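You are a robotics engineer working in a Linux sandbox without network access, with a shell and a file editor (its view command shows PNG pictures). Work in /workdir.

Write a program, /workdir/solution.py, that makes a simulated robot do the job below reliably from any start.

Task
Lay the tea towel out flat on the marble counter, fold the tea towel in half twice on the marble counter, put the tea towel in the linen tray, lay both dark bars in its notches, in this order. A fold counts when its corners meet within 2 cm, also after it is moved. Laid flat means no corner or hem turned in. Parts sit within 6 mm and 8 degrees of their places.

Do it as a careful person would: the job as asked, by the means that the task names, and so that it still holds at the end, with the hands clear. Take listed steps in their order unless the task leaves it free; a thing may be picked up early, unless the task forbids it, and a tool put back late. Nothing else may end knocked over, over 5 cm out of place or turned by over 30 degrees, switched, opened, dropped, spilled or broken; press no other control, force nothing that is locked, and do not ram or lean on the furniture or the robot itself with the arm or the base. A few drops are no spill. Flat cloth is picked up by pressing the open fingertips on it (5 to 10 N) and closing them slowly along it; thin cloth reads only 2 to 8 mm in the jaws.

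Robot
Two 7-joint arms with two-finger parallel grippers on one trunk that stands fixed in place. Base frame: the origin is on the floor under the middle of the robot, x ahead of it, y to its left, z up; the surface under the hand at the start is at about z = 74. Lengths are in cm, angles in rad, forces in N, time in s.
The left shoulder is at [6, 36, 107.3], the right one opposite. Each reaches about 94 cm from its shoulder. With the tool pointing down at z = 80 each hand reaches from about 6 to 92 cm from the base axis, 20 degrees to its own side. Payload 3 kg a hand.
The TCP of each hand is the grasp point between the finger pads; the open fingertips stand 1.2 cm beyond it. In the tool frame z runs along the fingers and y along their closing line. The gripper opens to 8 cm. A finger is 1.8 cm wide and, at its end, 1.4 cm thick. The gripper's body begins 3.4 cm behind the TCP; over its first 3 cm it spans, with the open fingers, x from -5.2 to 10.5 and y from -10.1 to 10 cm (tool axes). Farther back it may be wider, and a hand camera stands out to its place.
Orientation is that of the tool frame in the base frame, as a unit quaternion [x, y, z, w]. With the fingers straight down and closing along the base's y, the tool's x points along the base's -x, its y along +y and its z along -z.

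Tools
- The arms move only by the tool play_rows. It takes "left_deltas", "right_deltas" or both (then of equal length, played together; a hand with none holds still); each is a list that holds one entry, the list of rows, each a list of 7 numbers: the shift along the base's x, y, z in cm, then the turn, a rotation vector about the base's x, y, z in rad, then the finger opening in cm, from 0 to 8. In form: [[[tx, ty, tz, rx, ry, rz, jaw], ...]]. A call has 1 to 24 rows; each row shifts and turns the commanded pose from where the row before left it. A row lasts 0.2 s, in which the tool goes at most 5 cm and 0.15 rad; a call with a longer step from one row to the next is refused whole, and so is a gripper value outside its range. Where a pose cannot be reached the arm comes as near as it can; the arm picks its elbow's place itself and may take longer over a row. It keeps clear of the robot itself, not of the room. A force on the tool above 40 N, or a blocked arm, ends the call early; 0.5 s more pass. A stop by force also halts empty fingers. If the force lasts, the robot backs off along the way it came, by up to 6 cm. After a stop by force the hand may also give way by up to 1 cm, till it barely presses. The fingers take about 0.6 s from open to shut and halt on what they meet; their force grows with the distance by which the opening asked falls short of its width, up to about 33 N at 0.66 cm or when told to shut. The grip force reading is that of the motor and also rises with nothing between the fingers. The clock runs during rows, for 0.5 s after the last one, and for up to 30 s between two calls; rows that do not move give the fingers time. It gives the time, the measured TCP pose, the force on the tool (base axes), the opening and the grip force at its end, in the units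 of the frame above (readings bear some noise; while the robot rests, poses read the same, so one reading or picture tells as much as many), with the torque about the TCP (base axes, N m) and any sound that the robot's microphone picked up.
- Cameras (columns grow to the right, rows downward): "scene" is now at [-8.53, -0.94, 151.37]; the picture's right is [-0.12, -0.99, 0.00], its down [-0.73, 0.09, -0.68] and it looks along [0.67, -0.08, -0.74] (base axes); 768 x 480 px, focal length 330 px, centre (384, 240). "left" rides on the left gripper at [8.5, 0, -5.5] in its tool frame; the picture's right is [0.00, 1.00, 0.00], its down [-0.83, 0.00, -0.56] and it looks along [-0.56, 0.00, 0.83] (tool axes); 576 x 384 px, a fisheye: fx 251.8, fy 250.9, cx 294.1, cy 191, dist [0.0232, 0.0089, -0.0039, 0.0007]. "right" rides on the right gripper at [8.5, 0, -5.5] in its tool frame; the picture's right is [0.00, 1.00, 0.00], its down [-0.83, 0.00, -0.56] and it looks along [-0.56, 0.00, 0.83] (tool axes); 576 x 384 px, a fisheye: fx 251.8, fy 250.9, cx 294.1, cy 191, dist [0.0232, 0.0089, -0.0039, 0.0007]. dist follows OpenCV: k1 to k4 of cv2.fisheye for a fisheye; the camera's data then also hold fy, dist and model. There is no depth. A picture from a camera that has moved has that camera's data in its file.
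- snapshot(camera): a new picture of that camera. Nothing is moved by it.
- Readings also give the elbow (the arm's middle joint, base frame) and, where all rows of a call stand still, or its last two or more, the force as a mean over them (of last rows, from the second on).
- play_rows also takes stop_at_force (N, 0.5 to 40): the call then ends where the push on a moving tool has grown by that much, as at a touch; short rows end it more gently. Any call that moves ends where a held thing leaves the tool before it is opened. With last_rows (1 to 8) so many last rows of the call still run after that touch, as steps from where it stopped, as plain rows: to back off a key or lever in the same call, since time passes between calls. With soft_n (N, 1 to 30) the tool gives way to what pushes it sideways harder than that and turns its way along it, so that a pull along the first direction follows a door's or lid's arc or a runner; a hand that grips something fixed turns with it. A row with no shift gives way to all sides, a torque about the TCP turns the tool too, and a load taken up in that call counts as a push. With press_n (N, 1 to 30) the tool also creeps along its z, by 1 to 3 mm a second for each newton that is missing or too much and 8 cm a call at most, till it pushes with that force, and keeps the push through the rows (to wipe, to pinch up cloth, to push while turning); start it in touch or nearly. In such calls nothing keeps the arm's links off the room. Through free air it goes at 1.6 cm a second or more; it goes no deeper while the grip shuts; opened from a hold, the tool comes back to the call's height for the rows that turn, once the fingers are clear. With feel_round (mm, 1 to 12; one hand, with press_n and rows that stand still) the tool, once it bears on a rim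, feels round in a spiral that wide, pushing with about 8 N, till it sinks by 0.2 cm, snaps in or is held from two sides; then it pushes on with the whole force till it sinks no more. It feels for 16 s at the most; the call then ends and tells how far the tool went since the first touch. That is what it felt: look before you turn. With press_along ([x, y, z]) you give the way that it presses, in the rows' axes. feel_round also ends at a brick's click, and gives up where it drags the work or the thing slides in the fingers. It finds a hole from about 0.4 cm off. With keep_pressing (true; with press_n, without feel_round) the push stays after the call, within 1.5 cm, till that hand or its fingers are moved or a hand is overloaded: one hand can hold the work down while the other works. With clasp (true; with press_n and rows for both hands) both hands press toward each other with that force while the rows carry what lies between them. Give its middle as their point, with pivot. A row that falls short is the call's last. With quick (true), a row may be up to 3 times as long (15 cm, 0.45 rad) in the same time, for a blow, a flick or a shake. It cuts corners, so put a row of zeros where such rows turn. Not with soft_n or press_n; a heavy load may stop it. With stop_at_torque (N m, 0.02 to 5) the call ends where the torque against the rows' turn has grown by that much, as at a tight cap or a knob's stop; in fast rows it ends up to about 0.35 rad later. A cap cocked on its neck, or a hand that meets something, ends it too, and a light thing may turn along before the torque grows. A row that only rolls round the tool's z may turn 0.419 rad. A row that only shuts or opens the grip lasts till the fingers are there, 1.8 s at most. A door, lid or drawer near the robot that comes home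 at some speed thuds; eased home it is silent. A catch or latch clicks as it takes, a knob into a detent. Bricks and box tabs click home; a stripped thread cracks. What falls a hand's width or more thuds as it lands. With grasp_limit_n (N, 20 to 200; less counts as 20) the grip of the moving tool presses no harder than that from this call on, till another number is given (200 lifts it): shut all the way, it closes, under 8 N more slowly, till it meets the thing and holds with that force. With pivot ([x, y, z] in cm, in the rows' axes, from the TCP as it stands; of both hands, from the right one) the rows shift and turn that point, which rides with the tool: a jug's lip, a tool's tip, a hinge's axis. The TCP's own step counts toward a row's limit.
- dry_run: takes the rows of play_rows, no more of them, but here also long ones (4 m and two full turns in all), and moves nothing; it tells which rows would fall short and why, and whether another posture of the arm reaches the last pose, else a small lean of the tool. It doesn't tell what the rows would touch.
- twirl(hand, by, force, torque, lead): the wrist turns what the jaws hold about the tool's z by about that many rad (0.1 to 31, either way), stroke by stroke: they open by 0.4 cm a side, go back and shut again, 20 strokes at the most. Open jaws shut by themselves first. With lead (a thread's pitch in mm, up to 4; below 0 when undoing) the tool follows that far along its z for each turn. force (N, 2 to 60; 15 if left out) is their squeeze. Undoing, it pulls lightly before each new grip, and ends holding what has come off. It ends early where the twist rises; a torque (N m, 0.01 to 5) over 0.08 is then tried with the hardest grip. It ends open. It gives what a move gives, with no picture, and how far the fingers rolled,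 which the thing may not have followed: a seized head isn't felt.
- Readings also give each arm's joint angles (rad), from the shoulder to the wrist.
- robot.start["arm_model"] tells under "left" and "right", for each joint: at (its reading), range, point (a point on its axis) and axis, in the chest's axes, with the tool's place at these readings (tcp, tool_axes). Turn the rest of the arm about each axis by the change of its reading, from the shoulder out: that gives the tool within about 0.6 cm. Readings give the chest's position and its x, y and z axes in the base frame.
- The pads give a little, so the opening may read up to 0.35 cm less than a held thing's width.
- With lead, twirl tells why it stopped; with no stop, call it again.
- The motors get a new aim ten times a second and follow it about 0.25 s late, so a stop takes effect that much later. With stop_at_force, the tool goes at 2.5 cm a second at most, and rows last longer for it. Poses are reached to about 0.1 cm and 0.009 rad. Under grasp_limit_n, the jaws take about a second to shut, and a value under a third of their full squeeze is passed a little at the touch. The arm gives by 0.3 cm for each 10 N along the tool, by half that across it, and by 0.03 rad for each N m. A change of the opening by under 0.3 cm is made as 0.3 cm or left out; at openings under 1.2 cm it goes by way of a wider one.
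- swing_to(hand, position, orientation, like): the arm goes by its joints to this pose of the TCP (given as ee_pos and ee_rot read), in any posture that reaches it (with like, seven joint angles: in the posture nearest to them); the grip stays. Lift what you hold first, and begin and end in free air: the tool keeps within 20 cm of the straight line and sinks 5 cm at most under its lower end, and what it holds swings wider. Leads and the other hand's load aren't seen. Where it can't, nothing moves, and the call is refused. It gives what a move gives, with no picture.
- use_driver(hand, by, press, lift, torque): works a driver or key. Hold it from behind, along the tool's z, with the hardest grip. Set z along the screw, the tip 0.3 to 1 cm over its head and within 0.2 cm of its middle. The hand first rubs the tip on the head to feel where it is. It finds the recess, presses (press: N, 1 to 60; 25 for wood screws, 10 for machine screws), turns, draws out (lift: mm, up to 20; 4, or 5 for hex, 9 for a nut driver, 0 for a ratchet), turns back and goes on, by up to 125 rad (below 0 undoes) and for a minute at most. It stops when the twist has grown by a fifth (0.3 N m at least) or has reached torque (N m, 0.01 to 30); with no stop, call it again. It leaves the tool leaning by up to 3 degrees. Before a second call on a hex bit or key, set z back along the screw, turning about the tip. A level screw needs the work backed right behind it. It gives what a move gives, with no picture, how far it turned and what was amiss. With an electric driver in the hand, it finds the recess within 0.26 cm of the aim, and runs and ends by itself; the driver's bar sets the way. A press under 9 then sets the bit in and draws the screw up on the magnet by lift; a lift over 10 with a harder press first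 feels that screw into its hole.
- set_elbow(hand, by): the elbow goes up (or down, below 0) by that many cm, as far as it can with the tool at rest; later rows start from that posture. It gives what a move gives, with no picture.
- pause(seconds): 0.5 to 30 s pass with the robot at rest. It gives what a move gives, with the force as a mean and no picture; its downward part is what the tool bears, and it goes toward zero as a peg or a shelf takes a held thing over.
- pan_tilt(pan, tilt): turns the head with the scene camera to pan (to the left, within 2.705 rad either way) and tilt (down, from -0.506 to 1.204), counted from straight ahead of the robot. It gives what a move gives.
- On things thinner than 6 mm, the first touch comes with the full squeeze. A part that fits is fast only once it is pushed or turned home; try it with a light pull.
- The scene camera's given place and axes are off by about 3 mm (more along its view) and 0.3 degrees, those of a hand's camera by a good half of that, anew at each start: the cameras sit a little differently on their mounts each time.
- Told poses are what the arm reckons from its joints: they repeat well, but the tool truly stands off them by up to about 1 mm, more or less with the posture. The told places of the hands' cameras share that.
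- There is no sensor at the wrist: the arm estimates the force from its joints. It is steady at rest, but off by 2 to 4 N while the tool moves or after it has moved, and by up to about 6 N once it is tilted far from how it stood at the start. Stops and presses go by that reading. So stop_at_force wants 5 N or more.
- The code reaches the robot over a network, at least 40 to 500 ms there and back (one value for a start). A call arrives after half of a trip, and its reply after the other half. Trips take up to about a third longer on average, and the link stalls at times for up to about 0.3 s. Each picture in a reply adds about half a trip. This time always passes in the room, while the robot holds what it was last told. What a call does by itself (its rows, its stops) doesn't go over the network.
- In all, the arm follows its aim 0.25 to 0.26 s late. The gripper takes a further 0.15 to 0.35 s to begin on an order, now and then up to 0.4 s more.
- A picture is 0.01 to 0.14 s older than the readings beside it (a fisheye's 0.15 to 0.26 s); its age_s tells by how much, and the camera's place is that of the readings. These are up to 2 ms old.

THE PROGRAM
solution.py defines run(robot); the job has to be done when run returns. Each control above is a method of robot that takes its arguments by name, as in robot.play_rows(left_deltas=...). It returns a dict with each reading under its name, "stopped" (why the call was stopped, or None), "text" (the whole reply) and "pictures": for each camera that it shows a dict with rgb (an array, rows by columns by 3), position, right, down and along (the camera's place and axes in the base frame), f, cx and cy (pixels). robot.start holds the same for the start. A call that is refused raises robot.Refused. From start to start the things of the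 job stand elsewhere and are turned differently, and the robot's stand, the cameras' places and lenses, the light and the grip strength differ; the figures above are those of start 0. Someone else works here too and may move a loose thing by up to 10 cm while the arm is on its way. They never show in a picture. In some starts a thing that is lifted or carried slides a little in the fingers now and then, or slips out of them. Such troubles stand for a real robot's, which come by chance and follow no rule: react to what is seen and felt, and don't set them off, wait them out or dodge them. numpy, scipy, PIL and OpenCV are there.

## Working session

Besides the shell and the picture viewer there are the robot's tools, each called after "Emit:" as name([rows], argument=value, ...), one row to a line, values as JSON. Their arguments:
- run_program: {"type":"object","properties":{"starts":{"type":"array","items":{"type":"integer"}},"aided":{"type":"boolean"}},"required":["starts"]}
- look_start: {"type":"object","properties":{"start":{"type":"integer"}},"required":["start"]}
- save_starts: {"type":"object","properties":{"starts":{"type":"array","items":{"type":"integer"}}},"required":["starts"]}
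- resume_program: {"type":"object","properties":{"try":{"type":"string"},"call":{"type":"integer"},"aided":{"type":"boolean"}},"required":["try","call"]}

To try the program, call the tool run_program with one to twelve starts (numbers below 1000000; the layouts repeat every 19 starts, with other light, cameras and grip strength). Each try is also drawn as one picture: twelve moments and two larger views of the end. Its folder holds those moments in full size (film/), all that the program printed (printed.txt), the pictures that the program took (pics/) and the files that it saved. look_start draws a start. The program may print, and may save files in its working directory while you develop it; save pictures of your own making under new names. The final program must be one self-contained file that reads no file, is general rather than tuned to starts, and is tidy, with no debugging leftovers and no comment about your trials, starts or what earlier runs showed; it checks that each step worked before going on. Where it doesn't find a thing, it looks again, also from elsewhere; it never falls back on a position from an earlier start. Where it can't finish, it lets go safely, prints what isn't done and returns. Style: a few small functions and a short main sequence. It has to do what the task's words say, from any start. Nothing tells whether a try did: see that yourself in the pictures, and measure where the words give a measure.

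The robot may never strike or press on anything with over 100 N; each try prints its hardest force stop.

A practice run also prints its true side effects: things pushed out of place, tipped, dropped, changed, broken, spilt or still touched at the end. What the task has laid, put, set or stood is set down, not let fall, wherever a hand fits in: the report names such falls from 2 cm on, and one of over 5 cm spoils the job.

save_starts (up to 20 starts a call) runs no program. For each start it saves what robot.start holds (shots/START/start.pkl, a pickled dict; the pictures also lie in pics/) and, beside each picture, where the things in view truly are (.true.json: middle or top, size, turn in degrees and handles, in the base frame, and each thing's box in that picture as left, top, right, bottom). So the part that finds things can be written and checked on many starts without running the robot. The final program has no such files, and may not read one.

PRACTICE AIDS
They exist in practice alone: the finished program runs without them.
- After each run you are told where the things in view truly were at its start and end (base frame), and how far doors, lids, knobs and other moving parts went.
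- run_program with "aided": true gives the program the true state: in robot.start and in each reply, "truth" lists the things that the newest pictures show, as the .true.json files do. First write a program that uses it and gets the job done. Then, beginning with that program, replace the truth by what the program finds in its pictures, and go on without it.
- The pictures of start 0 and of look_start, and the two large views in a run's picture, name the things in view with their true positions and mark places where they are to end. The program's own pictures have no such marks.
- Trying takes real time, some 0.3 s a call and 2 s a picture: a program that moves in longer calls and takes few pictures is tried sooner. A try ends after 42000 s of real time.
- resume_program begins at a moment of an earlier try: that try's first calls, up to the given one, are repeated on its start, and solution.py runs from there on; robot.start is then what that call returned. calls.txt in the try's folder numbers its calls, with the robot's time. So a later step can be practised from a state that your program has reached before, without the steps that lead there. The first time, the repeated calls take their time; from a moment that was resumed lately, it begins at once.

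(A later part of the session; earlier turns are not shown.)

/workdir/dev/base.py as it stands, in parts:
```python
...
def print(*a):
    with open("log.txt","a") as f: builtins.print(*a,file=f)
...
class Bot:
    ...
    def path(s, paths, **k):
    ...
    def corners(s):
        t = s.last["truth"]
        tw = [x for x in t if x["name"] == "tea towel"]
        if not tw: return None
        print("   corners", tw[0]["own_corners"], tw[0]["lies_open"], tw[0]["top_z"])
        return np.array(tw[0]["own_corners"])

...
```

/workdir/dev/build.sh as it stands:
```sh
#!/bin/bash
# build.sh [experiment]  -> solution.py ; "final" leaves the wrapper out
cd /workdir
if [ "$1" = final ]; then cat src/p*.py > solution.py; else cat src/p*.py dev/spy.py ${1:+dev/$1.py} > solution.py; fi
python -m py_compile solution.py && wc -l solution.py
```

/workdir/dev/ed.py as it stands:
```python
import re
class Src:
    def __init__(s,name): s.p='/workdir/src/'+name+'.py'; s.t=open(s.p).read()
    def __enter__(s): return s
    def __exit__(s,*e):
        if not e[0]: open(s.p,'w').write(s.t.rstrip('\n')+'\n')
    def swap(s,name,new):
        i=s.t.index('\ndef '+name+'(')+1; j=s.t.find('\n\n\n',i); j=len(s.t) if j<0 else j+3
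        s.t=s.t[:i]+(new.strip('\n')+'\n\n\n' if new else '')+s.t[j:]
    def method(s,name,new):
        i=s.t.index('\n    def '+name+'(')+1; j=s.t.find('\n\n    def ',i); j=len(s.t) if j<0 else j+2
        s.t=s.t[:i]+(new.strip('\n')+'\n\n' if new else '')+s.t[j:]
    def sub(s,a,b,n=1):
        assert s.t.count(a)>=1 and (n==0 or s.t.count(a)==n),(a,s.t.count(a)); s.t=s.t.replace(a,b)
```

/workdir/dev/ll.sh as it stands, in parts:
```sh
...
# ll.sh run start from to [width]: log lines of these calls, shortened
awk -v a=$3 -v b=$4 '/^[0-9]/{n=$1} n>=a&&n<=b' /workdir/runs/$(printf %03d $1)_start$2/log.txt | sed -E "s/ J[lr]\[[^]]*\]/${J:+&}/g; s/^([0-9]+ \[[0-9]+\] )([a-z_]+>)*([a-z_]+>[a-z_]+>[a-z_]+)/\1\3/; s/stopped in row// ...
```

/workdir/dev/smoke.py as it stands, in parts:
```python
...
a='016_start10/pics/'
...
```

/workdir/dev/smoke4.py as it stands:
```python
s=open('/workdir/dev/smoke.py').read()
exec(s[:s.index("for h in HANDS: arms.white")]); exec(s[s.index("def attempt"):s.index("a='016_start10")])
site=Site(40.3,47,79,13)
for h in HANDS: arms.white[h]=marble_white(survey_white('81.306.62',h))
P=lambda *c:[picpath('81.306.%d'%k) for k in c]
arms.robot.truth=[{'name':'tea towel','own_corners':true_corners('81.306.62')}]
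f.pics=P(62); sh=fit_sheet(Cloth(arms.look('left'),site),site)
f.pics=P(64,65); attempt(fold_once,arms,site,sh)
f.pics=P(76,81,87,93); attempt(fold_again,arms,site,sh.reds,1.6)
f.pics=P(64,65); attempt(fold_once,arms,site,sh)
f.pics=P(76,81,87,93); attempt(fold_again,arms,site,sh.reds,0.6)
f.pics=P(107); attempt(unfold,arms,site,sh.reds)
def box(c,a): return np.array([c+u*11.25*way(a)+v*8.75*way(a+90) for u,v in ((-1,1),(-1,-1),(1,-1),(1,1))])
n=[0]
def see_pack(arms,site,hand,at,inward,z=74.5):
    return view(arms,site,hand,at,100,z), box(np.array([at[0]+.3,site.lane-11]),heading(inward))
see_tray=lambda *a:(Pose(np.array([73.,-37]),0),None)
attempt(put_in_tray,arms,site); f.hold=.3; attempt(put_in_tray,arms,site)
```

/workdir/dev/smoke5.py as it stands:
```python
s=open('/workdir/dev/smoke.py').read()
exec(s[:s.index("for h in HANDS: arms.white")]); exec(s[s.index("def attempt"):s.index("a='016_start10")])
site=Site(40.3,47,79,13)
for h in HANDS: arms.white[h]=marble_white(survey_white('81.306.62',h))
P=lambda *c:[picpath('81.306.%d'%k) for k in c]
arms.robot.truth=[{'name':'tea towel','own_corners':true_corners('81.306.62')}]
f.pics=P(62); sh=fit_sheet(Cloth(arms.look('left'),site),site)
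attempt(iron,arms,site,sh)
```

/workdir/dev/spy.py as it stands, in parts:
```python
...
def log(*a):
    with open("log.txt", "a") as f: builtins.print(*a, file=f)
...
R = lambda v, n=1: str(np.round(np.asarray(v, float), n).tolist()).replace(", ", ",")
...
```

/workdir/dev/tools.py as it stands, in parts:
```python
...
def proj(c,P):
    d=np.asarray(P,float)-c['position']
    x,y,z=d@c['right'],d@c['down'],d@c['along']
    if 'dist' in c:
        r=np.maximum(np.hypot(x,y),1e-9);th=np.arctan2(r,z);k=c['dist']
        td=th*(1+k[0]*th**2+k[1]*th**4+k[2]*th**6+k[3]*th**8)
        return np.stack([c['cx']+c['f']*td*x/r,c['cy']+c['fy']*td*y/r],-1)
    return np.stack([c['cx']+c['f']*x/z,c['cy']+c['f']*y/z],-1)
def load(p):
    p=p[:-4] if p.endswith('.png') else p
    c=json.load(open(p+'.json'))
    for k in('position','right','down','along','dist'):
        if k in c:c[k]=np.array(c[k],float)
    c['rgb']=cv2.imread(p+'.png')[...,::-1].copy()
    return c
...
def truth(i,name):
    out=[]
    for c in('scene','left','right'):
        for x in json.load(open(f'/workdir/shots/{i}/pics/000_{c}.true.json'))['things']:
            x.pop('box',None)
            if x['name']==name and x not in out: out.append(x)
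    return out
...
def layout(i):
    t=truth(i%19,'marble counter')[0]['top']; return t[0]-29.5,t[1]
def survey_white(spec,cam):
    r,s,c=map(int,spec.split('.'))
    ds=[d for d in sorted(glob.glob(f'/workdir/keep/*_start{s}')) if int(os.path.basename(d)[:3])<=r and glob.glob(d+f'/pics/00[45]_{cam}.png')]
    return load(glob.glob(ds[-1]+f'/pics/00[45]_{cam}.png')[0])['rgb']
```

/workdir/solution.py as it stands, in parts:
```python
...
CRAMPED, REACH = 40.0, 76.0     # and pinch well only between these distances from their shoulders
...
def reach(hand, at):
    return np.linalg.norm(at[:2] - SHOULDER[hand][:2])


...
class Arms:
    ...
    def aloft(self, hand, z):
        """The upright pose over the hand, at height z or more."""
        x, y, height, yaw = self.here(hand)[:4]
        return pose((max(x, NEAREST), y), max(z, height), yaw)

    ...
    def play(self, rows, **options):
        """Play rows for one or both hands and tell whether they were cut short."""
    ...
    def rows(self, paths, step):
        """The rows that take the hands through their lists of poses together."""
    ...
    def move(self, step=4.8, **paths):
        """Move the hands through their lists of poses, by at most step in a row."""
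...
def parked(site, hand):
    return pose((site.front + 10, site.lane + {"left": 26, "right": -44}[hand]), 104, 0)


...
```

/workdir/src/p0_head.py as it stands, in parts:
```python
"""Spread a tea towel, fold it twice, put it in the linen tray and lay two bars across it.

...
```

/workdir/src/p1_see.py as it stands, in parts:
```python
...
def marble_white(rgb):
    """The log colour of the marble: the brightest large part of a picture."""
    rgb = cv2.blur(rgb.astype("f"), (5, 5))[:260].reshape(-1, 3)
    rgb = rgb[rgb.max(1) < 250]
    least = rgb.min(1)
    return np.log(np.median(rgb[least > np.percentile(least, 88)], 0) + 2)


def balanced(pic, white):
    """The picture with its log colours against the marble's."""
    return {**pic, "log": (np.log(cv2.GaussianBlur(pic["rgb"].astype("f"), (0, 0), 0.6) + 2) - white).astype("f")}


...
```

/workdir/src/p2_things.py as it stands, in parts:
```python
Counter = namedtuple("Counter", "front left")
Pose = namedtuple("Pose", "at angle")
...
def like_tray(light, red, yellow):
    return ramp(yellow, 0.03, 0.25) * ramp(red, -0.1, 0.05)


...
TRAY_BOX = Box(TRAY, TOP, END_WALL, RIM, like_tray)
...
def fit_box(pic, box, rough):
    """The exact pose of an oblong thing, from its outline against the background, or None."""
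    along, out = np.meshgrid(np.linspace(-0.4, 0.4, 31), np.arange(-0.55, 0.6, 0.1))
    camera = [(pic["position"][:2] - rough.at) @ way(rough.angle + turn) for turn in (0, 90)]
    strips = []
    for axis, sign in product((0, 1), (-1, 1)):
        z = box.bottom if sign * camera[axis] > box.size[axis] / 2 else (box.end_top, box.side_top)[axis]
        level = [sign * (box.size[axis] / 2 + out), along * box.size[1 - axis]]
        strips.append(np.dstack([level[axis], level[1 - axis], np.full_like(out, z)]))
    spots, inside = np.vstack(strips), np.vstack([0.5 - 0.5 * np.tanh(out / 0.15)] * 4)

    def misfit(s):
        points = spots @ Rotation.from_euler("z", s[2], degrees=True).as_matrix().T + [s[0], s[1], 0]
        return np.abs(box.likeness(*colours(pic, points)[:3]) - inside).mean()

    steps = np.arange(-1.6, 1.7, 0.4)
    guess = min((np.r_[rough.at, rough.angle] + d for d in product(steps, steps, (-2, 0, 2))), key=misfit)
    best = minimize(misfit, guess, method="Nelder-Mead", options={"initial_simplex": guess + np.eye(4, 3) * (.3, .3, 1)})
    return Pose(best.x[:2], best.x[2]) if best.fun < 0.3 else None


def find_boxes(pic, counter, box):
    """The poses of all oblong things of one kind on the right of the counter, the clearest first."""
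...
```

```bash
cd /workdir && cat > dev/t_tray2.py <<'E'
import sys;sys.path.insert(0,'/workdir/dev')
from tools import *
exec(''.join(open(f).read() for f in sorted(glob.glob('/workdir/src/p[012]*.py'))))
F,cy=layout(1030); C=Counter(F,cy+50.5)
white=marble_white(survey_white('97.1030.1','right')); ims=[]
for n in (55,76,91,118):
    pic=balanced(load(f'/workdir/keep/097_start1030/pics/{n:03d}_right'),white)
    t=find_boxes(pic,C,TRAY_BOX)[0]; print(n,t)
    r,g,b=np.moveaxis(pic['log'],-1,0); L=like_tray(g,r-g,g-b)
    im=np.hstack([cv2.resize(x[90:290,130:410],None,fx=2.5,fy=2.5) for x in (pic['rgb'][...,::-1],cv2.cvtColor((L*255).astype('u1'),cv2.COLOR_GRAY2BGR))])
    for at,col in (((68.4,-42),(0,255,0)),(t.at,(0,0,255))):
        for z in (74,77.3):
            q=np.array([[at[0]+a*14,at[1]+b*11.4,z] for a in (-1,1) for b in np.linspace(-1,1,9)])
            for u,v in proj(pic,q):
                for k in (0,700): cv2.circle(im,(int((u-130+.5)*2.5)+k,int((v-90+.5)*2.5)),1,col,-1)
    ims.append(im)
cv2.imwrite('/workdir/v/a.png',np.vstack(ims[:2]))
E
python dev/t_tray2.py
```

```text
55 Pose(at=array([ 68.32843885, -42.00080717]), angle=np.float64(-0.20237378622596558))
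76 Pose(at=array([ 68.13518038, -41.90111054]), angle=np.float64(0.2423323558058977))
91 Pose(at=array([ 68.1254888, -41.674157 ]), angle=np.float64(0.2317739556479061))
118 Pose(at=array([ 68.11567767, -42.12999447]), angle=np.float64(0.33855699351055835))
```

View /workdir/v/a.png

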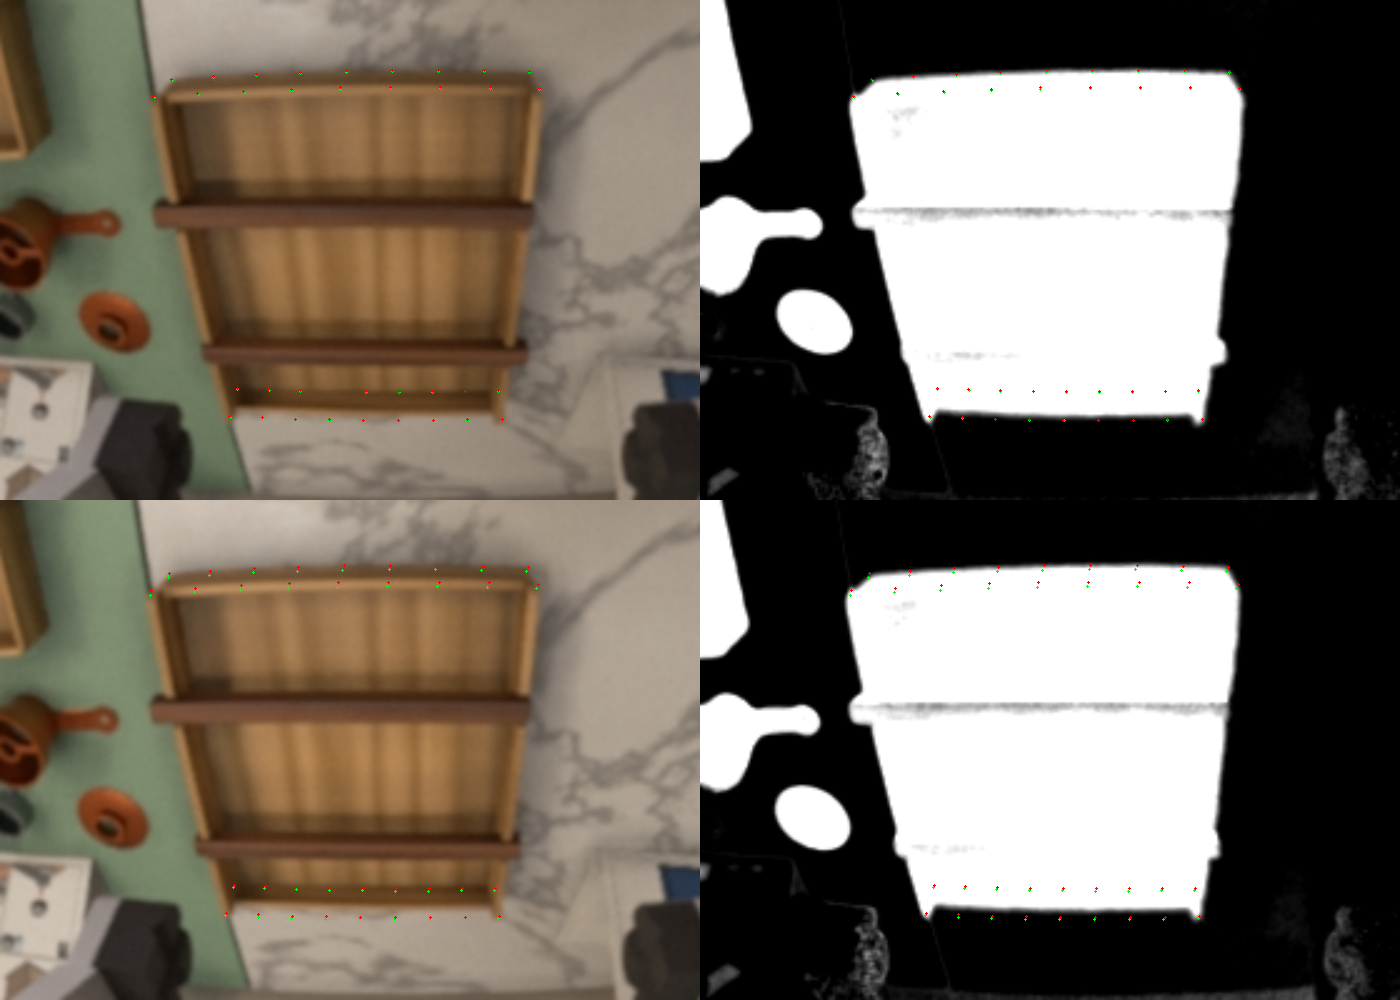

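```bash
cd /workdir && grep "   survey" runs/097_start1030/log.txt; cat > dev/t_tray3.py <<'E'
import sys;sys.path.insert(0,'/workdir/dev')
from tools import *
src=''.join(open(f).read() for f in sorted(glob.glob('/workdir/src/p[012]*.py')))
exec(src.replace("    return Pose(best.x[:2], best.x[2]) if","    print('  ',np.round(np.r_[rough.at,rough.angle],2),guess.round(2),round(misfit(guess),3),best.x.round(2),round(best.fun,3))\n    return Pose(best.x[:2], best.x[2]) if"))
white=marble_white(survey_white('97.1030.1','right'))
pic=balanced(load(f'/workdir/keep/097_start1030/pics/076_right'),white)
for F in (40.2,40.25,40.3,40.4,40.5):
  for L in (47.75,48.0):
    find_boxes(pic,Counter(F,L),TRAY_BOX)
E
python dev/t_tray3.py
```

```text
   survey [40.2,48.0,80.0,14.0]
   [ 67.87 -42.25   0.  ] [ 68.27 -41.85   0.  ] 0.217 [ 68.14 -41.9    0.24] 0.19
   [ 57.53 -75.92  90.  ] [ 58.33 -77.12  92.  ] 0.404 [ 58.15 -76.98  92.14] 0.395
   [ 67.87 -42.33   0.  ] [ 68.27 -41.93   0.  ] 0.214 [ 68.13 -41.89   0.23] 0.19
   [ 57.53 -76.    90.  ] [ 57.93 -77.2   90.  ] 0.401 [ 57.98 -77.13  90.88] 0.394
   [ 67.92 -42.25   0.  ] [ 67.12 -41.85   0.  ] 0.22 [ 67.2  -41.9    0.21] 0.213
   [ 57.58 -75.92  90.  ] [ 57.98 -77.12  92.  ] 0.406 [ 58.14 -76.99  92.04] 0.395
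   [ 67.92 -42.33   0.  ] [ 67.12 -41.93   0.  ] 0.217 [ 67.19 -41.91   0.19] 0.213
   [ 57.58 -76.    90.  ] [ 57.98 -77.2   90.  ] 0.402 [ 57.98 -77.12  90.92] 0.394
   [ 67.97 -42.25   0.  ] [ 67.97 -41.85   0.  ] 0.214 [ 68.14 -41.9    0.23] 0.19
   [ 57.63 -75.92  90.  ] [ 58.03 -77.12  92.  ] 0.402 [ 58.15 -76.97  92.14] 0.395
   [ 67.97 -42.33   0.  ] [ 67.97 -41.93   0.  ] 0.211 [ 68.14 -41.9    0.22] 0.19
   [ 57.63 -76.    90.  ] [ 58.03 -77.2   90.  ] 0.403 [ 57.98 -77.12  90.9 ] 0.394
   [ 68.07 -42.25   0.  ] [ 68.07 -41.85   0.  ] 0.201 [ 68.14 -41.9    0.22] 0.19
   [ 57.73 -75.92  90.  ] [ 58.13 -77.12  92.  ] 0.399 [ 58.17 -76.97  92.13] 0.395
   [ 68.07 -42.33   0.  ] [ 68.07 -41.93   0.  ] 0.198 [ 68.14 -41.9    0.2 ] 0.19
   [ 57.73 -76.    90.  ] [ 57.73 -77.2   90.  ] 0.403 [ 57.98 -77.12  90.94] 0.394
   [ 67.83 -42.25   0.  ] [ 68.23 -41.85   0.  ] 0.21 [ 68.14 -41.91   0.22] 0.19
   [ 57.83 -75.92  90.  ] [ 58.23 -77.12  92.  ] 0.4 [ 58.15 -76.97  92.13] 0.395
   [ 67.83 -42.33   0.  ] [ 68.23 -41.93   0.  ] 0.206 [ 68.13 -41.9    0.24] 0.19
   [ 57.5 -76.   90. ] [ 57.9 -77.2  90. ] 0.401 [ 57.97 -77.12  90.9 ] 0.394
```

```bash
cd /workdir && grep -n END_WALL src/*.py; cat > dev/t_tray4.py <<'E'
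import sys;sys.path.insert(0,'/workdir/dev')
from tools import *
src=''.join(open(f).read() for f in sorted(glob.glob('/workdir/src/p[012]*.py')))
exec(src.replace("    return Pose(best.x[:2], best.x[2]) if","    FUN.append(best.fun)\n    return Pose(best.x[:2], best.x[2]) if"))
FUN=[]; out=[]; H=(76.0,76.3,76.6,76.9,77.3)
for d in sorted(glob.glob('/workdir/keep/095_*'))+['/workdir/keep/097_start1030','/workdir/keep/097_start1028']:
    s=int(d.split('start')[1]); r=int(os.path.basename(d)[:3]); F,cy=layout(s)
    T=np.array([t for t in truth(s%19,'linen tray') if 'centre' in t][0]['centre'][:2])
    white=marble_white(survey_white(f'{r}.{s}.1','right'))
    ps=[p for p in sorted(glob.glob(d+'/pics/*_right.json'),key=lambda p:int(os.path.basename(p).split('_')[0]))[3:] if abs(json.load(open(p))['position'][2]-111.5)<.4 and abs(json.load(open(p))['position'][1]-T[1])<8]
    for p in ps[:3:2]:
        pic=balanced(load(p[:-5]),white); row=[]
        for h in H:
            t=fit_box(pic,TRAY_BOX._replace(end_top=h),Pose(T+np.random.uniform(-.3,.3,2),0)); row.append(np.r_[t.at-T if t else (9,9),FUN[-1]])
        out.append(row); print(s,os.path.basename(p)[:4],' | '.join(f'{a:5.2f} {b:5.2f} {c:.3f}' for a,b,c in row),flush=True)
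out=np.array(out); print(H); print(out.mean(0).round(3)); print(out.std(0).round(3))
E
time python dev/t_tray4.py
```

```text
src/p0_head.py:30:RIM, END_WALL = 78.6, 77.3      # heights of its notched walls and of its end walls
src/p2_things.py:72:TRAY_BOX = Box(TRAY, TOP, END_WALL, RIM, like_tray)
571 130_ -0.09 -0.00 0.178 |  0.79  0.01 0.192 | -0.06 -0.00 0.152 | -0.02 -0.01 0.092 | -0.13  0.00 0.104
571 156_  0.00  0.07 0.179 |  0.01  0.06 0.174 |  0.04  0.06 0.136 |  0.02  0.07 0.080 | -0.05  0.06 0.122
572 132_  0.84 -0.35 0.184 | -0.03 -0.34 0.143 |  0.01 -0.35 0.088 | -0.07 -0.35 0.071 | -0.08 -0.35 0.138
572 159_ -0.07 -0.35 0.166 | -0.02 -0.35 0.132 | -0.05 -0.34 0.076 | -0.13 -0.35 0.082 | -0.12 -0.34 0.146
573 316_  0.16 -0.13 0.172 |  0.21 -0.14 0.158 |  0.27 -0.14 0.107 |  0.15 -0.13 0.070 |  0.07 -0.15 0.128
573 341_  0.15 -0.13 0.170 |  0.19 -0.13 0.150 |  0.26 -0.14 0.096 |  0.13 -0.13 0.071 |  0.08 -0.14 0.135
574 155_  0.21 -0.06 0.172 |  0.24 -0.07 0.133 |  0.21 -0.06 0.076 |  0.15 -0.07 0.098 |  0.17 -0.07 0.163
574 181_  0.29 -0.05 0.170 |  0.32 -0.05 0.141 |  0.32 -0.05 0.085 |  0.26 -0.05 0.081 |  0.26 -0.05 0.149
575 200_  0.02 -0.44 0.208 |  0.02 -0.43 0.208 |  0.04 -0.43 0.202 |  0.10 -0.41 0.164 |  0.02 -0.43 0.108
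575 225_  1.43 -0.28 0.226 | -0.03 -0.27 0.208 | -0.01 -0.26 0.202 |  0.03 -0.27 0.162 | -0.04 -0.26 0.108
576 132_  0.10 -0.25 0.176 |  0.13 -0.24 0.172 |  0.15 -0.25 0.138 |  0.14 -0.25 0.080 |  0.01 -0.24 0.107
576 159_  0.07 -0.34 0.178 |  0.08 -0.34 0.176 |  0.12 -0.34 0.146 |  0.11 -0.34 0.088 |  0.01 -0.34 0.106
577 136_ -0.17 -0.37 0.166 | -0.15 -0.37 0.138 | -0.15 -0.37 0.084 | -0.20 -0.38 0.080 | -0.22 -0.37 0.138
577 163_ -0.14 -0.15 0.166 | -0.10 -0.15 0.138 | -0.10 -0.15 0.085 | -0.17 -0.15 0.079 | -0.18 -0.15 0.136
578 155_ -0.15 -0.24 0.165 | -0.12 -0.23 0.134 | -0.12 -0.23 0.079 | -0.18 -0.23 0.079 | -0.18 -0.23 0.140
578 181_ -0.24 -0.17 0.160 | -0.23 -0.17 0.117 | -0.26 -0.16 0.079 | -0.31 -0.17 0.108 | -0.27 -0.16 0.161
579 540_ -0.12 -0.19 0.172 | -0.10 -0.20 0.163 | -0.05 -0.20 0.119 | -0.11 -0.19 0.069 | -0.17 -0.19 0.124
579 564_ -0.09 -0.17 0.173 | -0.07 -0.19 0.159 | -0.00 -0.18 0.110 | -0.09 -0.18 0.070 | -0.13 -0.18 0.134
580 246_  0.09 -0.17 0.171 |  0.10 -0.17 0.165 |  0.15 -0.17 0.124 |  0.10 -0.17 0.070 |  0.02 -0.16 0.116
580 271_  0.10 -0.15 0.170 |  0.11 -0.15 0.162 |  0.17 -0.14 0.121 |  0.11 -0.14 0.071 |  0.04 -0.14 0.118
581 141_ -0.09 -0.25 0.166 | -0.07 -0.24 0.144 | -0.03 -0.25 0.092 | -0.11 -0.25 0.071 | -0.14 -0.25 0.132
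581 167_ -0.09 -0.21 0.171 | -0.05 -0.21 0.135 | -0.07 -0.21 0.080 | -0.15 -0.21 0.089 | -0.13 -0.20 0.155
582 549_  0.03 -0.14 0.166 |  0.06 -0.14 0.125 |  0.02 -0.15 0.077 | -0.04 -0.14 0.102 | -0.01 -0.14 0.159
582 573_  0.06 -0.14 0.172 |  0.10 -0.14 0.121 |  0.02 -0.14 0.093 | -0.07 -0.13 0.133 |  0.02 -0.14 0.183
1030 012_ -0.08  0.04 0.162 | -0.04  0.03 0.113 | -0.12  0.04 0.087 | -0.14  0.03 0.126 | -0.12  0.04 0.172
1030 040_ -0.05 -0.29 0.169 | -0.03 -0.30 0.122 | -0.08 -0.28 0.088 | -0.12 -0.29 0.126 | -0.08 -0.29 0.175
1028 012_  0.04 -0.17 0.168 |  0.04 -0.17 0.165 |  0.11 -0.18 0.130 |  0.06 -0.18 0.073 | -0.02 -0.18 0.104
1028 043_  0.04 -0.09 0.197 |  0.05 -0.09 0.193 |  0.06 -0.08 0.159 |  0.05 -0.08 0.103 | -0.03 -0.09 0.132
(76.0, 76.3, 76.6, 76.9, 77.3)
[[ 0.08  -0.185  0.175]
 [ 0.051 -0.185  0.153]
 [ 0.03  -0.185  0.111]
 [-0.018 -0.184  0.092]
 [-0.05  -0.184  0.135]]
[[0.326 0.121 0.014]
 [0.187 0.119 0.026]
 [0.135 0.119 0.035]
 [0.135 0.119 0.027]
 [0.116 0.12  0.022]]
real	0m8.247s
user	0m8.377s
sys	0m0.048s
```

```bash
cd /workdir && sed -i 's/^RIM, END_WALL = 78.6, 77.3 /RIM, END_WALL = 78.6, 76.8 /' src/p0_head.py && python - <<'E'
import glob,re,numpy as np
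res=[]
for d in sorted(glob.glob('runs/0[6-9]*_start*/log.txt')):
    Y=None;B=None;prev=None
    for l in open(d):
        if l.startswith('      Y'): Y=eval(l.split()[1])
        if l.startswith('      B'): B=[eval(x) for x in l.split()[1:]]
        if 'sits_well>move R' in l: prev=eval(re.search(r'R(\[[^]]*\])',l).group(1))
        if l.startswith('   bar_shift') and B and Y and prev and 'None' not in l:
            b=min(B,key=lambda b:abs(b[0]+3-prev[0]))
            if abs(b[2]-78)<.15 and abs(b[0]+3-prev[0])<1: res.append((b[1]-Y[1],float(l.split()[1])))
r=np.array(res); print(len(r)); m=np.abs(r[:,0])<.8; print(r[m].mean(0),r[m].std(0),(r[:,1]-r[:,0]).mean(),(r[:,1]-r[:,0]).std()); print(np.sort(r[:,0]).round(1))
E
```

```text
99
[-0.03298969 -0.01195876] [0.15513323 0.14805014] 0.02212121212121245 0.04628136888210527
[-1.4 -1.2 -0.7 -0.5 -0.4 -0.3 -0.2 -0.2 -0.2 -0.2 -0.2 -0.2 -0.2 -0.2
 -0.2 -0.2 -0.2 -0.1 -0.1 -0.1 -0.1 -0.1 -0.1 -0.1 -0.1 -0.1 -0.1 -0.1
 -0.1 -0.1 -0.1 -0.1 -0.1 -0.1 -0.1 -0.1 -0.1 -0.1 -0.1 -0.1 -0.1 -0.1
 -0.1  0.   0.   0.   0.   0.   0.   0.   0.   0.   0.   0.   0.   0.
  0.   0.   0.   0.   0.   0.   0.   0.   0.   0.   0.   0.   0.   0.
  0.   0.   0.   0.   0.   0.1  0.1  0.1  0.1  0.1  0.1  0.1  0.1  0.1
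  0.1  0.1  0.1  0.1  0.1  0.1  0.1  0.1  0.1  0.2  0.2  0.2  0.2  0.4
  0.5]
```

```bash
cd /workdir && grep -H "draw_in>slide>stroke>press" runs/0[6-9]*/log.txt | sed 's/runs\///; s/_start/./; s/\/log.txt:/./; s/ \[[0-9]*\] [^ ]*press//; s/stopped in//; s/: the force.*//' | awk '{print}' | cut -c1-140 | tail -70
```

```text
086.406.17 L[47.4,18.2,75.6] F[-3,3,13] o0.0 Jl[0.5,0.5,-0.1,2.3,0.2,0.6,0.2]
086.408.17 L[48.2,23.7,75.6] F[-3,3,10] o0.0 Jl[0.2,0.5,0.1,2.3,0.1,0.7,0.2]
086.425.17 L[47.9,18.4,75.5] F[-4,2,13] o0.0 Jl[0.5,0.5,-0.1,2.3,0.3,0.6,0.2]
086.427.17 L[48.6,23.4,75.6] F[-5,2,10] o0.0 Jl[0.3,0.5,-0.0,2.3,0.2,0.7,0.1]
086.444.17 L[47.7,18.3,75.6] F[-3,4,13] o0.0 Jl[0.4,0.5,-0.0,2.3,0.2,0.6,0.2]
086.446.17 L[49.0,23.6,75.6] F[-2,2,12] o0.0 Jl[0.1,0.5,0.1,2.3,0.1,0.7,0.2]
086.446.52 L[48.1,21.4,75.6] F[-1,3,11] o0.0 Jl[0.4,0.5,-0.1,2.3,0.2,0.7,0.1]
086.446.188 L[46.9,16.8,75.6] F[-3,3,12] o0.0 Jl[0.2,0.5,0.2,2.3,-0.0,0.6,0.4]
086.446.223 L[46.5,20.4,75.6] F[-4,2,14] o0.0 Jl[0.3,0.5,0.1,2.3,0.1,0.7,0.2]
086.463.17 L[47.6,18.0,75.6] F[-3,5,16] o0.0 Jl[0.4,0.5,0.0,2.3,0.2,0.6,0.2]
086.463.109 L[47.3,17.5,75.6] F[-4,4,10] o0.0 Jl[0.4,0.5,0.0,2.3,0.2,0.7,0.2]
086.482.17 L[47.8,18.4,75.6] F[-4,2,14] o0.0 Jl[0.4,0.5,-0.0,2.3,0.2,0.6,0.2]
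088.500.321 L[48.7,26.0,75.6] F[-1,0,15] o0.0 Jl[0.7,0.5,-0.4,2.3,0.5,0.7,-0.1]
088.500.400 L[48.8,25.9,75.6] F[-1,0,14] o0.0 Jl[-0.1,0.5,0.2,2.3,-0.1,0.7,0.3]
088.500.541 L[48.6,26.0,75.6] F[-4,1,13] o0.0 Jl[0.2,0.5,-0.0,2.3,0.1,0.7,0.1]
088.500.620 L[48.6,26.3,75.6] F[-2,0,14] o0.0 Jl[0.2,0.5,-0.0,2.3,0.1,0.6,0.1]
088.501.18 L[46.8,20.1,75.6] F[-2,2,11] o0.0 Jl[0.4,0.4,-0.0,2.4,0.2,0.5,0.2]
088.503.18 L[48.7,23.7,75.6] F[-3,3,13] o0.0 Jl[0.2,0.5,0.0,2.3,0.1,0.7,0.2]
088.514.114 L[42.0,36.0,75.6] F[-1,-1,0] o0.0 Jl[0.6,0.4,-0.5,2.6,0.4,0.6,-0.3] STOP  row 9 (left hand)
088.514.196 L[48.3,29.8,75.6] F[-3,2,13] o0.0 Jl[-0.3,0.5,0.4,2.3,-0.2,0.7,0.3]
088.514.197 L[49.3,29.0,75.6] F[-4,1,9] o0.0 Jl[-0.3,0.5,0.4,2.3,-0.2,0.7,0.3]
088.520.18 L[47.7,18.3,75.6] F[-1,4,12] o0.0 Jl[0.4,0.5,-0.1,2.3,0.2,0.6,0.2]
088.539.18 L[46.6,19.8,75.5] F[-2,1,13] o0.0 Jl[0.4,0.4,-0.0,2.4,0.2,0.5,0.2]
089.330.18 L[46.6,19.8,75.6] F[1,2,12] o0.0 Jl[0.4,0.4,-0.0,2.4,0.2,0.5,0.2]
089.330.54 L[42.8,11.6,75.5] F[1,2,10] o0.0 Jl[0.7,0.5,-0.1,2.4,0.3,0.5,0.3]
089.338.145 L[57.8,39.6,75.4] F[-3,1,10] o0.0 Jl[0.1,0.6,-0.2,2.3,0.3,0.3,-0.3]
089.338.223 L[57.7,40.2,75.4] F[-3,2,9] o0.0 Jl[0.0,0.5,-0.1,2.3,0.1,0.3,-0.2]
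089.345.250 L[48.1,24.7,75.7] F[-3,2,13] o0.0 Jl[0.5,0.5,-0.2,2.3,0.3,0.7,0.0]
089.351.18 L[48.3,23.9,75.6] F[-3,4,12] o0.0 Jl[0.2,0.5,0.1,2.3,0.1,0.7,0.2]
089.362.48 L[48.8,25.0,75.6] F[-2,2,13] o0.0 Jl[0.5,0.5,-0.2,2.3,0.3,0.6,-0.0]
089.362.84 L[50.1,30.1,75.6] F[-1,2,13] o0.0 Jl[0.8,0.6,-0.6,2.3,0.7,0.7,-0.3]
089.362.121 L[50.3,25.9,75.5] F[0,2,12] o0.0 Jl[0.1,0.5,0.1,2.4,0.0,0.5,0.2]
089.362.264 L[48.4,30.2,75.8] F[0,2,7] o0.0 Jl[0.6,0.5,-0.4,2.3,0.4,0.7,-0.2]
089.362.265 L[50.3,28.7,75.8] F[-1,1,10] o0.0 Jl[0.6,0.5,-0.4,2.3,0.4,0.8,-0.1]
089.362.381 L[41.0,35.5,75.6] F[2,1,2] o0.0 Jl[0.9,0.5,-0.7,2.6,0.7,0.6,-0.5] STOP  row 10 (left hand)
089.362.382 L[42.4,34.4,75.6] F[1,1,2] o0.0 Jl[0.9,0.5,-0.7,2.5,0.7,0.7,-0.5] STOP  row 5 (left hand)
089.362.512 L[49.9,27.3,75.5] F[-2,2,13] o0.0 Jl[0.1,0.5,0.1,2.4,0.0,0.5,0.2]
089.371.148 L[52.7,37.4,75.6] F[-5,1,13] o0.0 Jl[0.5,0.5,-0.4,2.3,0.5,0.5,-0.4]
089.446.18 L[48.9,23.6,75.6] F[-2,3,12] o0.0 Jl[0.2,0.5,0.1,2.3,0.1,0.7,0.2]
089.446.54 L[48.1,22.0,75.6] F[-2,2,11] o0.0 Jl[0.4,0.5,-0.1,2.3,0.2,0.7,0.1]
089.446.84 R[43.0,15.6,75.4] F[-3,1,12] o0.0 Jr[0.7,0.8,0.2,1.8,-0.3,0.6,1.1]
089.505.114 L[48.6,25.7,75.6] F[-4,1,16] o0.0 Jl[0.2,0.5,0.0,2.3,0.1,0.6,0.1]
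089.509.114 L[57.2,40.3,75.3] F[-3,0,12] o0.0 Jl[-0.1,0.5,-0.0,2.3,0.0,0.3,-0.1]
096.1008.70 L[48.5,25.2,75.5] F[-2,1,10] o0.0 Jl[0.9,0.6,-0.6,2.4,0.7,0.7,-0.3]
096.1016.106 L[47.9,21.4,75.6] F[-1,4,8] o0.0 Jl[0.1,0.5,0.2,2.3,0.0,0.7,0.3]
096.1016.238 L[40.3,29.8,75.6] F[1,1,1] o0.0 Jl[0.0,0.3,0.1,2.6,0.0,0.5,0.1] STOP  row 10 (left hand)
096.1016.239 L[41.6,28.8,75.6] F[-4,4,21] o0.0 Jl[0.0,0.4,0.1,2.6,0.0,0.5,0.1]
097.1033.18 L[46.7,19.8,75.6] F[-4,2,15] o0.0 Jl[0.4,0.5,-0.0,2.4,0.2,0.5,0.2]
097.1035.18 L[48.4,24.2,75.6] F[-5,1,10] o0.0 Jl[0.2,0.5,0.1,2.3,0.1,0.7,0.2]
097.1035.26 L[41.8,31.0,75.5] F[0,-6,4] o0.07 Jl[0.1,0.4,-0.0,2.6,0.1,0.6,0.0] STOP  row 9 (left hand)
097.1052.18 L[47.8,18.6,75.6] F[0,2,13] o0.0 Jl[0.4,0.5,-0.0,2.3,0.2,0.6,0.2]
097.1054.18 L[48.8,24.2,75.6] F[-2,2,10] o0.0 Jl[0.2,0.5,0.1,2.3,0.1,0.7,0.2]
097.1071.18 L[46.5,20.0,75.5] F[-3,2,14] o0.0 Jl[0.4,0.4,-0.1,2.4,0.2,0.5,0.2]
```

```bash
cd /workdir && show(){ awk -v a=$2 -v b=$3 '/^[0-9]/{n=$1} n>=a&&n<=b' runs/$1/log.txt | grep -E "corners|^      T|draw_in>slide>stroke>(press|touch_down>feel)|\*\*" | sed 's/ J[lr]\[[^]]*\]//g; s/spread_by_corner><genexpr>>//' | cut -c1-200; echo; }; show 097_start1035 12 27; show 096_start1016 231 240; show 088_start514 107 116; show 089_start362 374 383
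```

```text
   corners [([35.2, 32.6], -49, 29, 0.058), ([40.3, 27.2], 133, 30, 0.08), ([67.3, 42.1], 161, -118, 0.115)]
17 [27] draw_in>slide>stroke>touch_down>feel L[40.1,31.8,76.2] F[0,-2,0] o0.0
      T [[35.6,32.1,74.1],[49.0,28.6,74.1],[62.5,42.7,74.1],[57.3,38.6,77.5]] 0.21 80.4
18 [33] draw_in>slide>stroke>press L[48.4,24.2,75.6] F[-5,1,10] o0.0
      T [[44.0,23.7,74.1],[52.9,25.9,74.1],[61.9,44.0,74.1],[58.6,38.8,77.1]] 0.21 80.7
      T [[44.2,20.5,74.1],[52.9,25.9,74.1],[61.9,44.0,74.1],[58.5,38.8,77.1]] 0.21 80.6
   corners [([44.3, 20.6], -15, 70, 0.049), ([52.0, 18.6], 166, 59, 0.099), ([47.9, 36.3], 41, -85, 0.113), ([66.9, 45.6], -78, -171, 0.133), ([67.9, 30.6], 104, -154, 0.138)]
25 [47] draw_in>slide>stroke>touch_down>feel L[41.1,32.1,76.3] F[0,0,0] o0.0
26 [50] draw_in>slide>stroke>press L[41.8,31.0,75.5] F[0,-6,4] o0.07 STOP stopped in row 9 (left hand): the force on the tool passed its limit a
** Not done: the left hand has lost what it held

   corners [([60.7, 39.7], -77, -168, 0.042), ([70.3, -4.0], 102, -161, 0.063), ([36.0, -12.5], 14, 96, 0.07), ([34.8, 34.2], -86, 8, 0.091)]
237 [519] spread>draw_in>slide>stroke>touch_down>feel L[38.7,31.0,76.2] F[4,1,1] o0.0
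238 [522] spread>draw_in>slide>stroke>press L[40.3,29.8,75.6] F[1,1,1] o0.0 STOP stopped in row 10 (left hand): the force on the tool passed its limit 
      T [[35.6,-11.8,74.1],[34.9,31.0,66.5],[60.5,39.8,74.3],[70.2,-3.4,74.1]] 0.91 74.7
239 [523] spread>draw_in>slide>stroke>press L[41.6,28.8,75.6] F[-4,4,21] o0.0
      T [[35.6,-11.8,74.1],[34.6,31.5,68.1],[60.4,39.8,74.3],[70.2,-3.4,74.1]] 0.9 75.4
      T [[35.6,-11.8,74.1],[35.2,31.0,66.6],[60.5,39.8,74.3],[70.2,-3.4,74.1]] 0.91 74.7

   corners [([37.1, 40.9], -2, -100, 0.076), ([62.6, 29.0], -121, 153, 0.101), ([34.0, -7.2], 85, 13, 0.114)]
113 [291] spread>draw_in>slide>stroke>touch_down>feel L[40.8,37.3,76.2] F[0,-1,2] o0.0
114 [293] spread>draw_in>slide>stroke>press L[42.0,36.0,75.6] F[-1,-1,0] o0.0 STOP stopped in row 9 (left hand): the force on the tool passed its limit a
      T [[38.9,40.6,74.1],[37.5,-3.8,74.1],[37.7,-4.7,74.1],[63.0,28.6,74.3]] 0.48 76.9

   corners [([35.9, 40.8], -95, -1, 0.041), ([71.1, 40.5], -86, -178, 0.062), ([35.9, -5.4], 90, 7, 0.099), ([72.1, -4.1], 173, 94, 0.124)]
380 [844] spread>draw_in>slide>stroke>touch_down>feel L[39.3,37.1,76.3] F[1,1,1] o0.0
381 [847] spread>draw_in>slide>stroke>press L[41.0,35.5,75.6] F[2,1,2] o0.0 STOP stopped in row 10 (left hand): the force on the tool passed its limit 
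      T [[70.7,40.7,74.1],[69.5,-2.2,76.4],[35.5,-4.6,74.5],[36.0,39.6,74.1]] 0.98 76.4
382 [848] spread>draw_in>slide>stroke>press L[42.4,34.4,75.6] F[1,1,2] o0.0 STOP stopped in row 5 (left hand): the force on the tool passed its limit a
      T [[70.7,40.7,74.1],[69.5,-2.2,76.4],[35.5,-4.6,74.5],[36.1,39.6,74.1]] 0.98 76.4
```

```bash
cd /workdir && grep -h ">press .*STOP" runs/0[6-9]*/log.txt | sed 's/^[0-9]* \[[0-9]*\] //; s/ [LR]\[.* STOP/ STOP/; s/row [0-9]*/row/; s/.*>\([a-z_]*>[a-z_]*>[a-z_]*>press\)/\1/' | sort | uniq -c | sort -rn | head -20
```

```text
     17 pinch_tail>pinch_tip>pinch>press STOP stopped in row (right hand): the held thing left the tool; the comm
      7 pinch_tail>pinch_tip>pinch>press STOP stopped in row (right hand): the force on the tool passed its limit 
      5 spread>spread_by_corner><genexpr>>pinch>press STOP stopped in row (left hand): the held thing left the tool; the comma
      5 iron>slide>stroke>press STOP stopped in row (left hand): the force on the tool passed its limit a
      4 >draw_in>stroke>press STOP stopped in row (left hand): the force on the tool passed its limit a
      3 pinch_flap>pinch_tip>pinch>press STOP stopped in row (left hand): the held thing left the tool; the comma
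      3 draw_in>slide>stroke>press STOP stopped in row (left hand): the force on the tool passed its limit a
      2 spread_by_hem>draw_in>stroke>press STOP stopped in row (left hand): the force on the tool passed its limit a
      2 lay_bars>fetch_bar>stroke>press STOP stopped in row (right hand): the force on the tool passed its limit
      2 draw_in>slide>stroke>press STOP stopped in row (left hand): the force on the tool passed its limit 
      1 spread_by_hem>draw_in>stroke>press STOP stopped in row (left hand): the force on the tool passed its limit 
      1 spread>unskew>stroke>press STOP stopped in row (left hand): the force on the tool passed its limit a
      1 spread>spread_by_hem>pinch>press STOP stopped in row (left hand): the force on the tool passed its limit a
      1 pinch_flap>pinch_tip>pinch>press STOP stopped in row (left hand): the force on the tool passed its limit 
      1 pinch_flap>fetch_towel>pinch>press STOP stopped in row (right hand): the held thing left the tool; the comm
      1 lay_bars>fetch_bar>stroke>press STOP stopped in row (right hand): the force on the tool passed its limit 
      1 >draw_in>stroke>press STOP stopped in row (left hand): the force on the tool passed its limit 
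```

```bash
cd /workdir && python - <<'E'
import sys; sys.path.insert(0,'dev')
from ed import Src
with Src('p3_move') as s:
    s.sub('''        steps = {hand: [[0] * 6 + [self.jaw[hand]]] * 4 + rows for hand, rows in steps.items()}
        for first in range(0, max(map(len, steps.values())), 24):
            self.play({hand: rows[first:first + 24] for hand, rows in steps.items()}, press_n=force)
''','''        self.play({hand: self.still(hand) + rows for hand, rows in steps.items()}, press_n=force)
''')
    s.sub('''    def press(self, force, **steps):''','''    def still(self, hand):
        """Rows that give a push the time to build up."""
        return [[0] * 6 + [self.jaw[hand]]] * 4

    def press(self, force, **steps):''')
with Src('p4_towel') as s:
    s.sub('[[0] * 6 + [arms.jaw[other]]] * 4','arms.still(other)')
    s.sub('''    arms.move(right=[arms.aloft("right", 95), parked(site, "right")])
    by_corner''','''    corners[1:] = [c for c in corners[1:] if reach("left", c.at) > CRAMPED - 3]
    arms.move(right=[arms.aloft("right", 95), parked(site, "right")])
    by_corner''')
E
dev/build.sh && python dev/smoke5.py && python dev/smoke4.py | tail -8; dev/build.sh final; awk 'length>122' solution.py; python - <<'E'
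import ast,re
t=open('/workdir/solution.py').read(); m=ast.parse(t)
names=[n.name for n in ast.walk(m) if isinstance(n,(ast.FunctionDef,ast.ClassDef))]+[x.id for n in m.body if isinstance(n,ast.Assign) for tg in n.targets for x in ast.walk(tg) if isinstance(x,ast.Name)]+[a.asname or a.name for n in m.body if isinstance(n,(ast.Import,ast.ImportFrom)) for a in n.names]
print([n for n in names if len(re.findall(r'\b'+n+r'\b',t))<2])
E
cp solution.py old/solution_098.py; rm -rf old/src_098; cp -r src old/src_098
```

```text
1579 solution.py
iron ok None
fold_once ok None
fold_again ok True
fold_once ok None
fold_again ok False
unfold ok None
put_in_tray ok None
put_in_tray Trouble the grip misses the corners
1479 solution.py
[]
```

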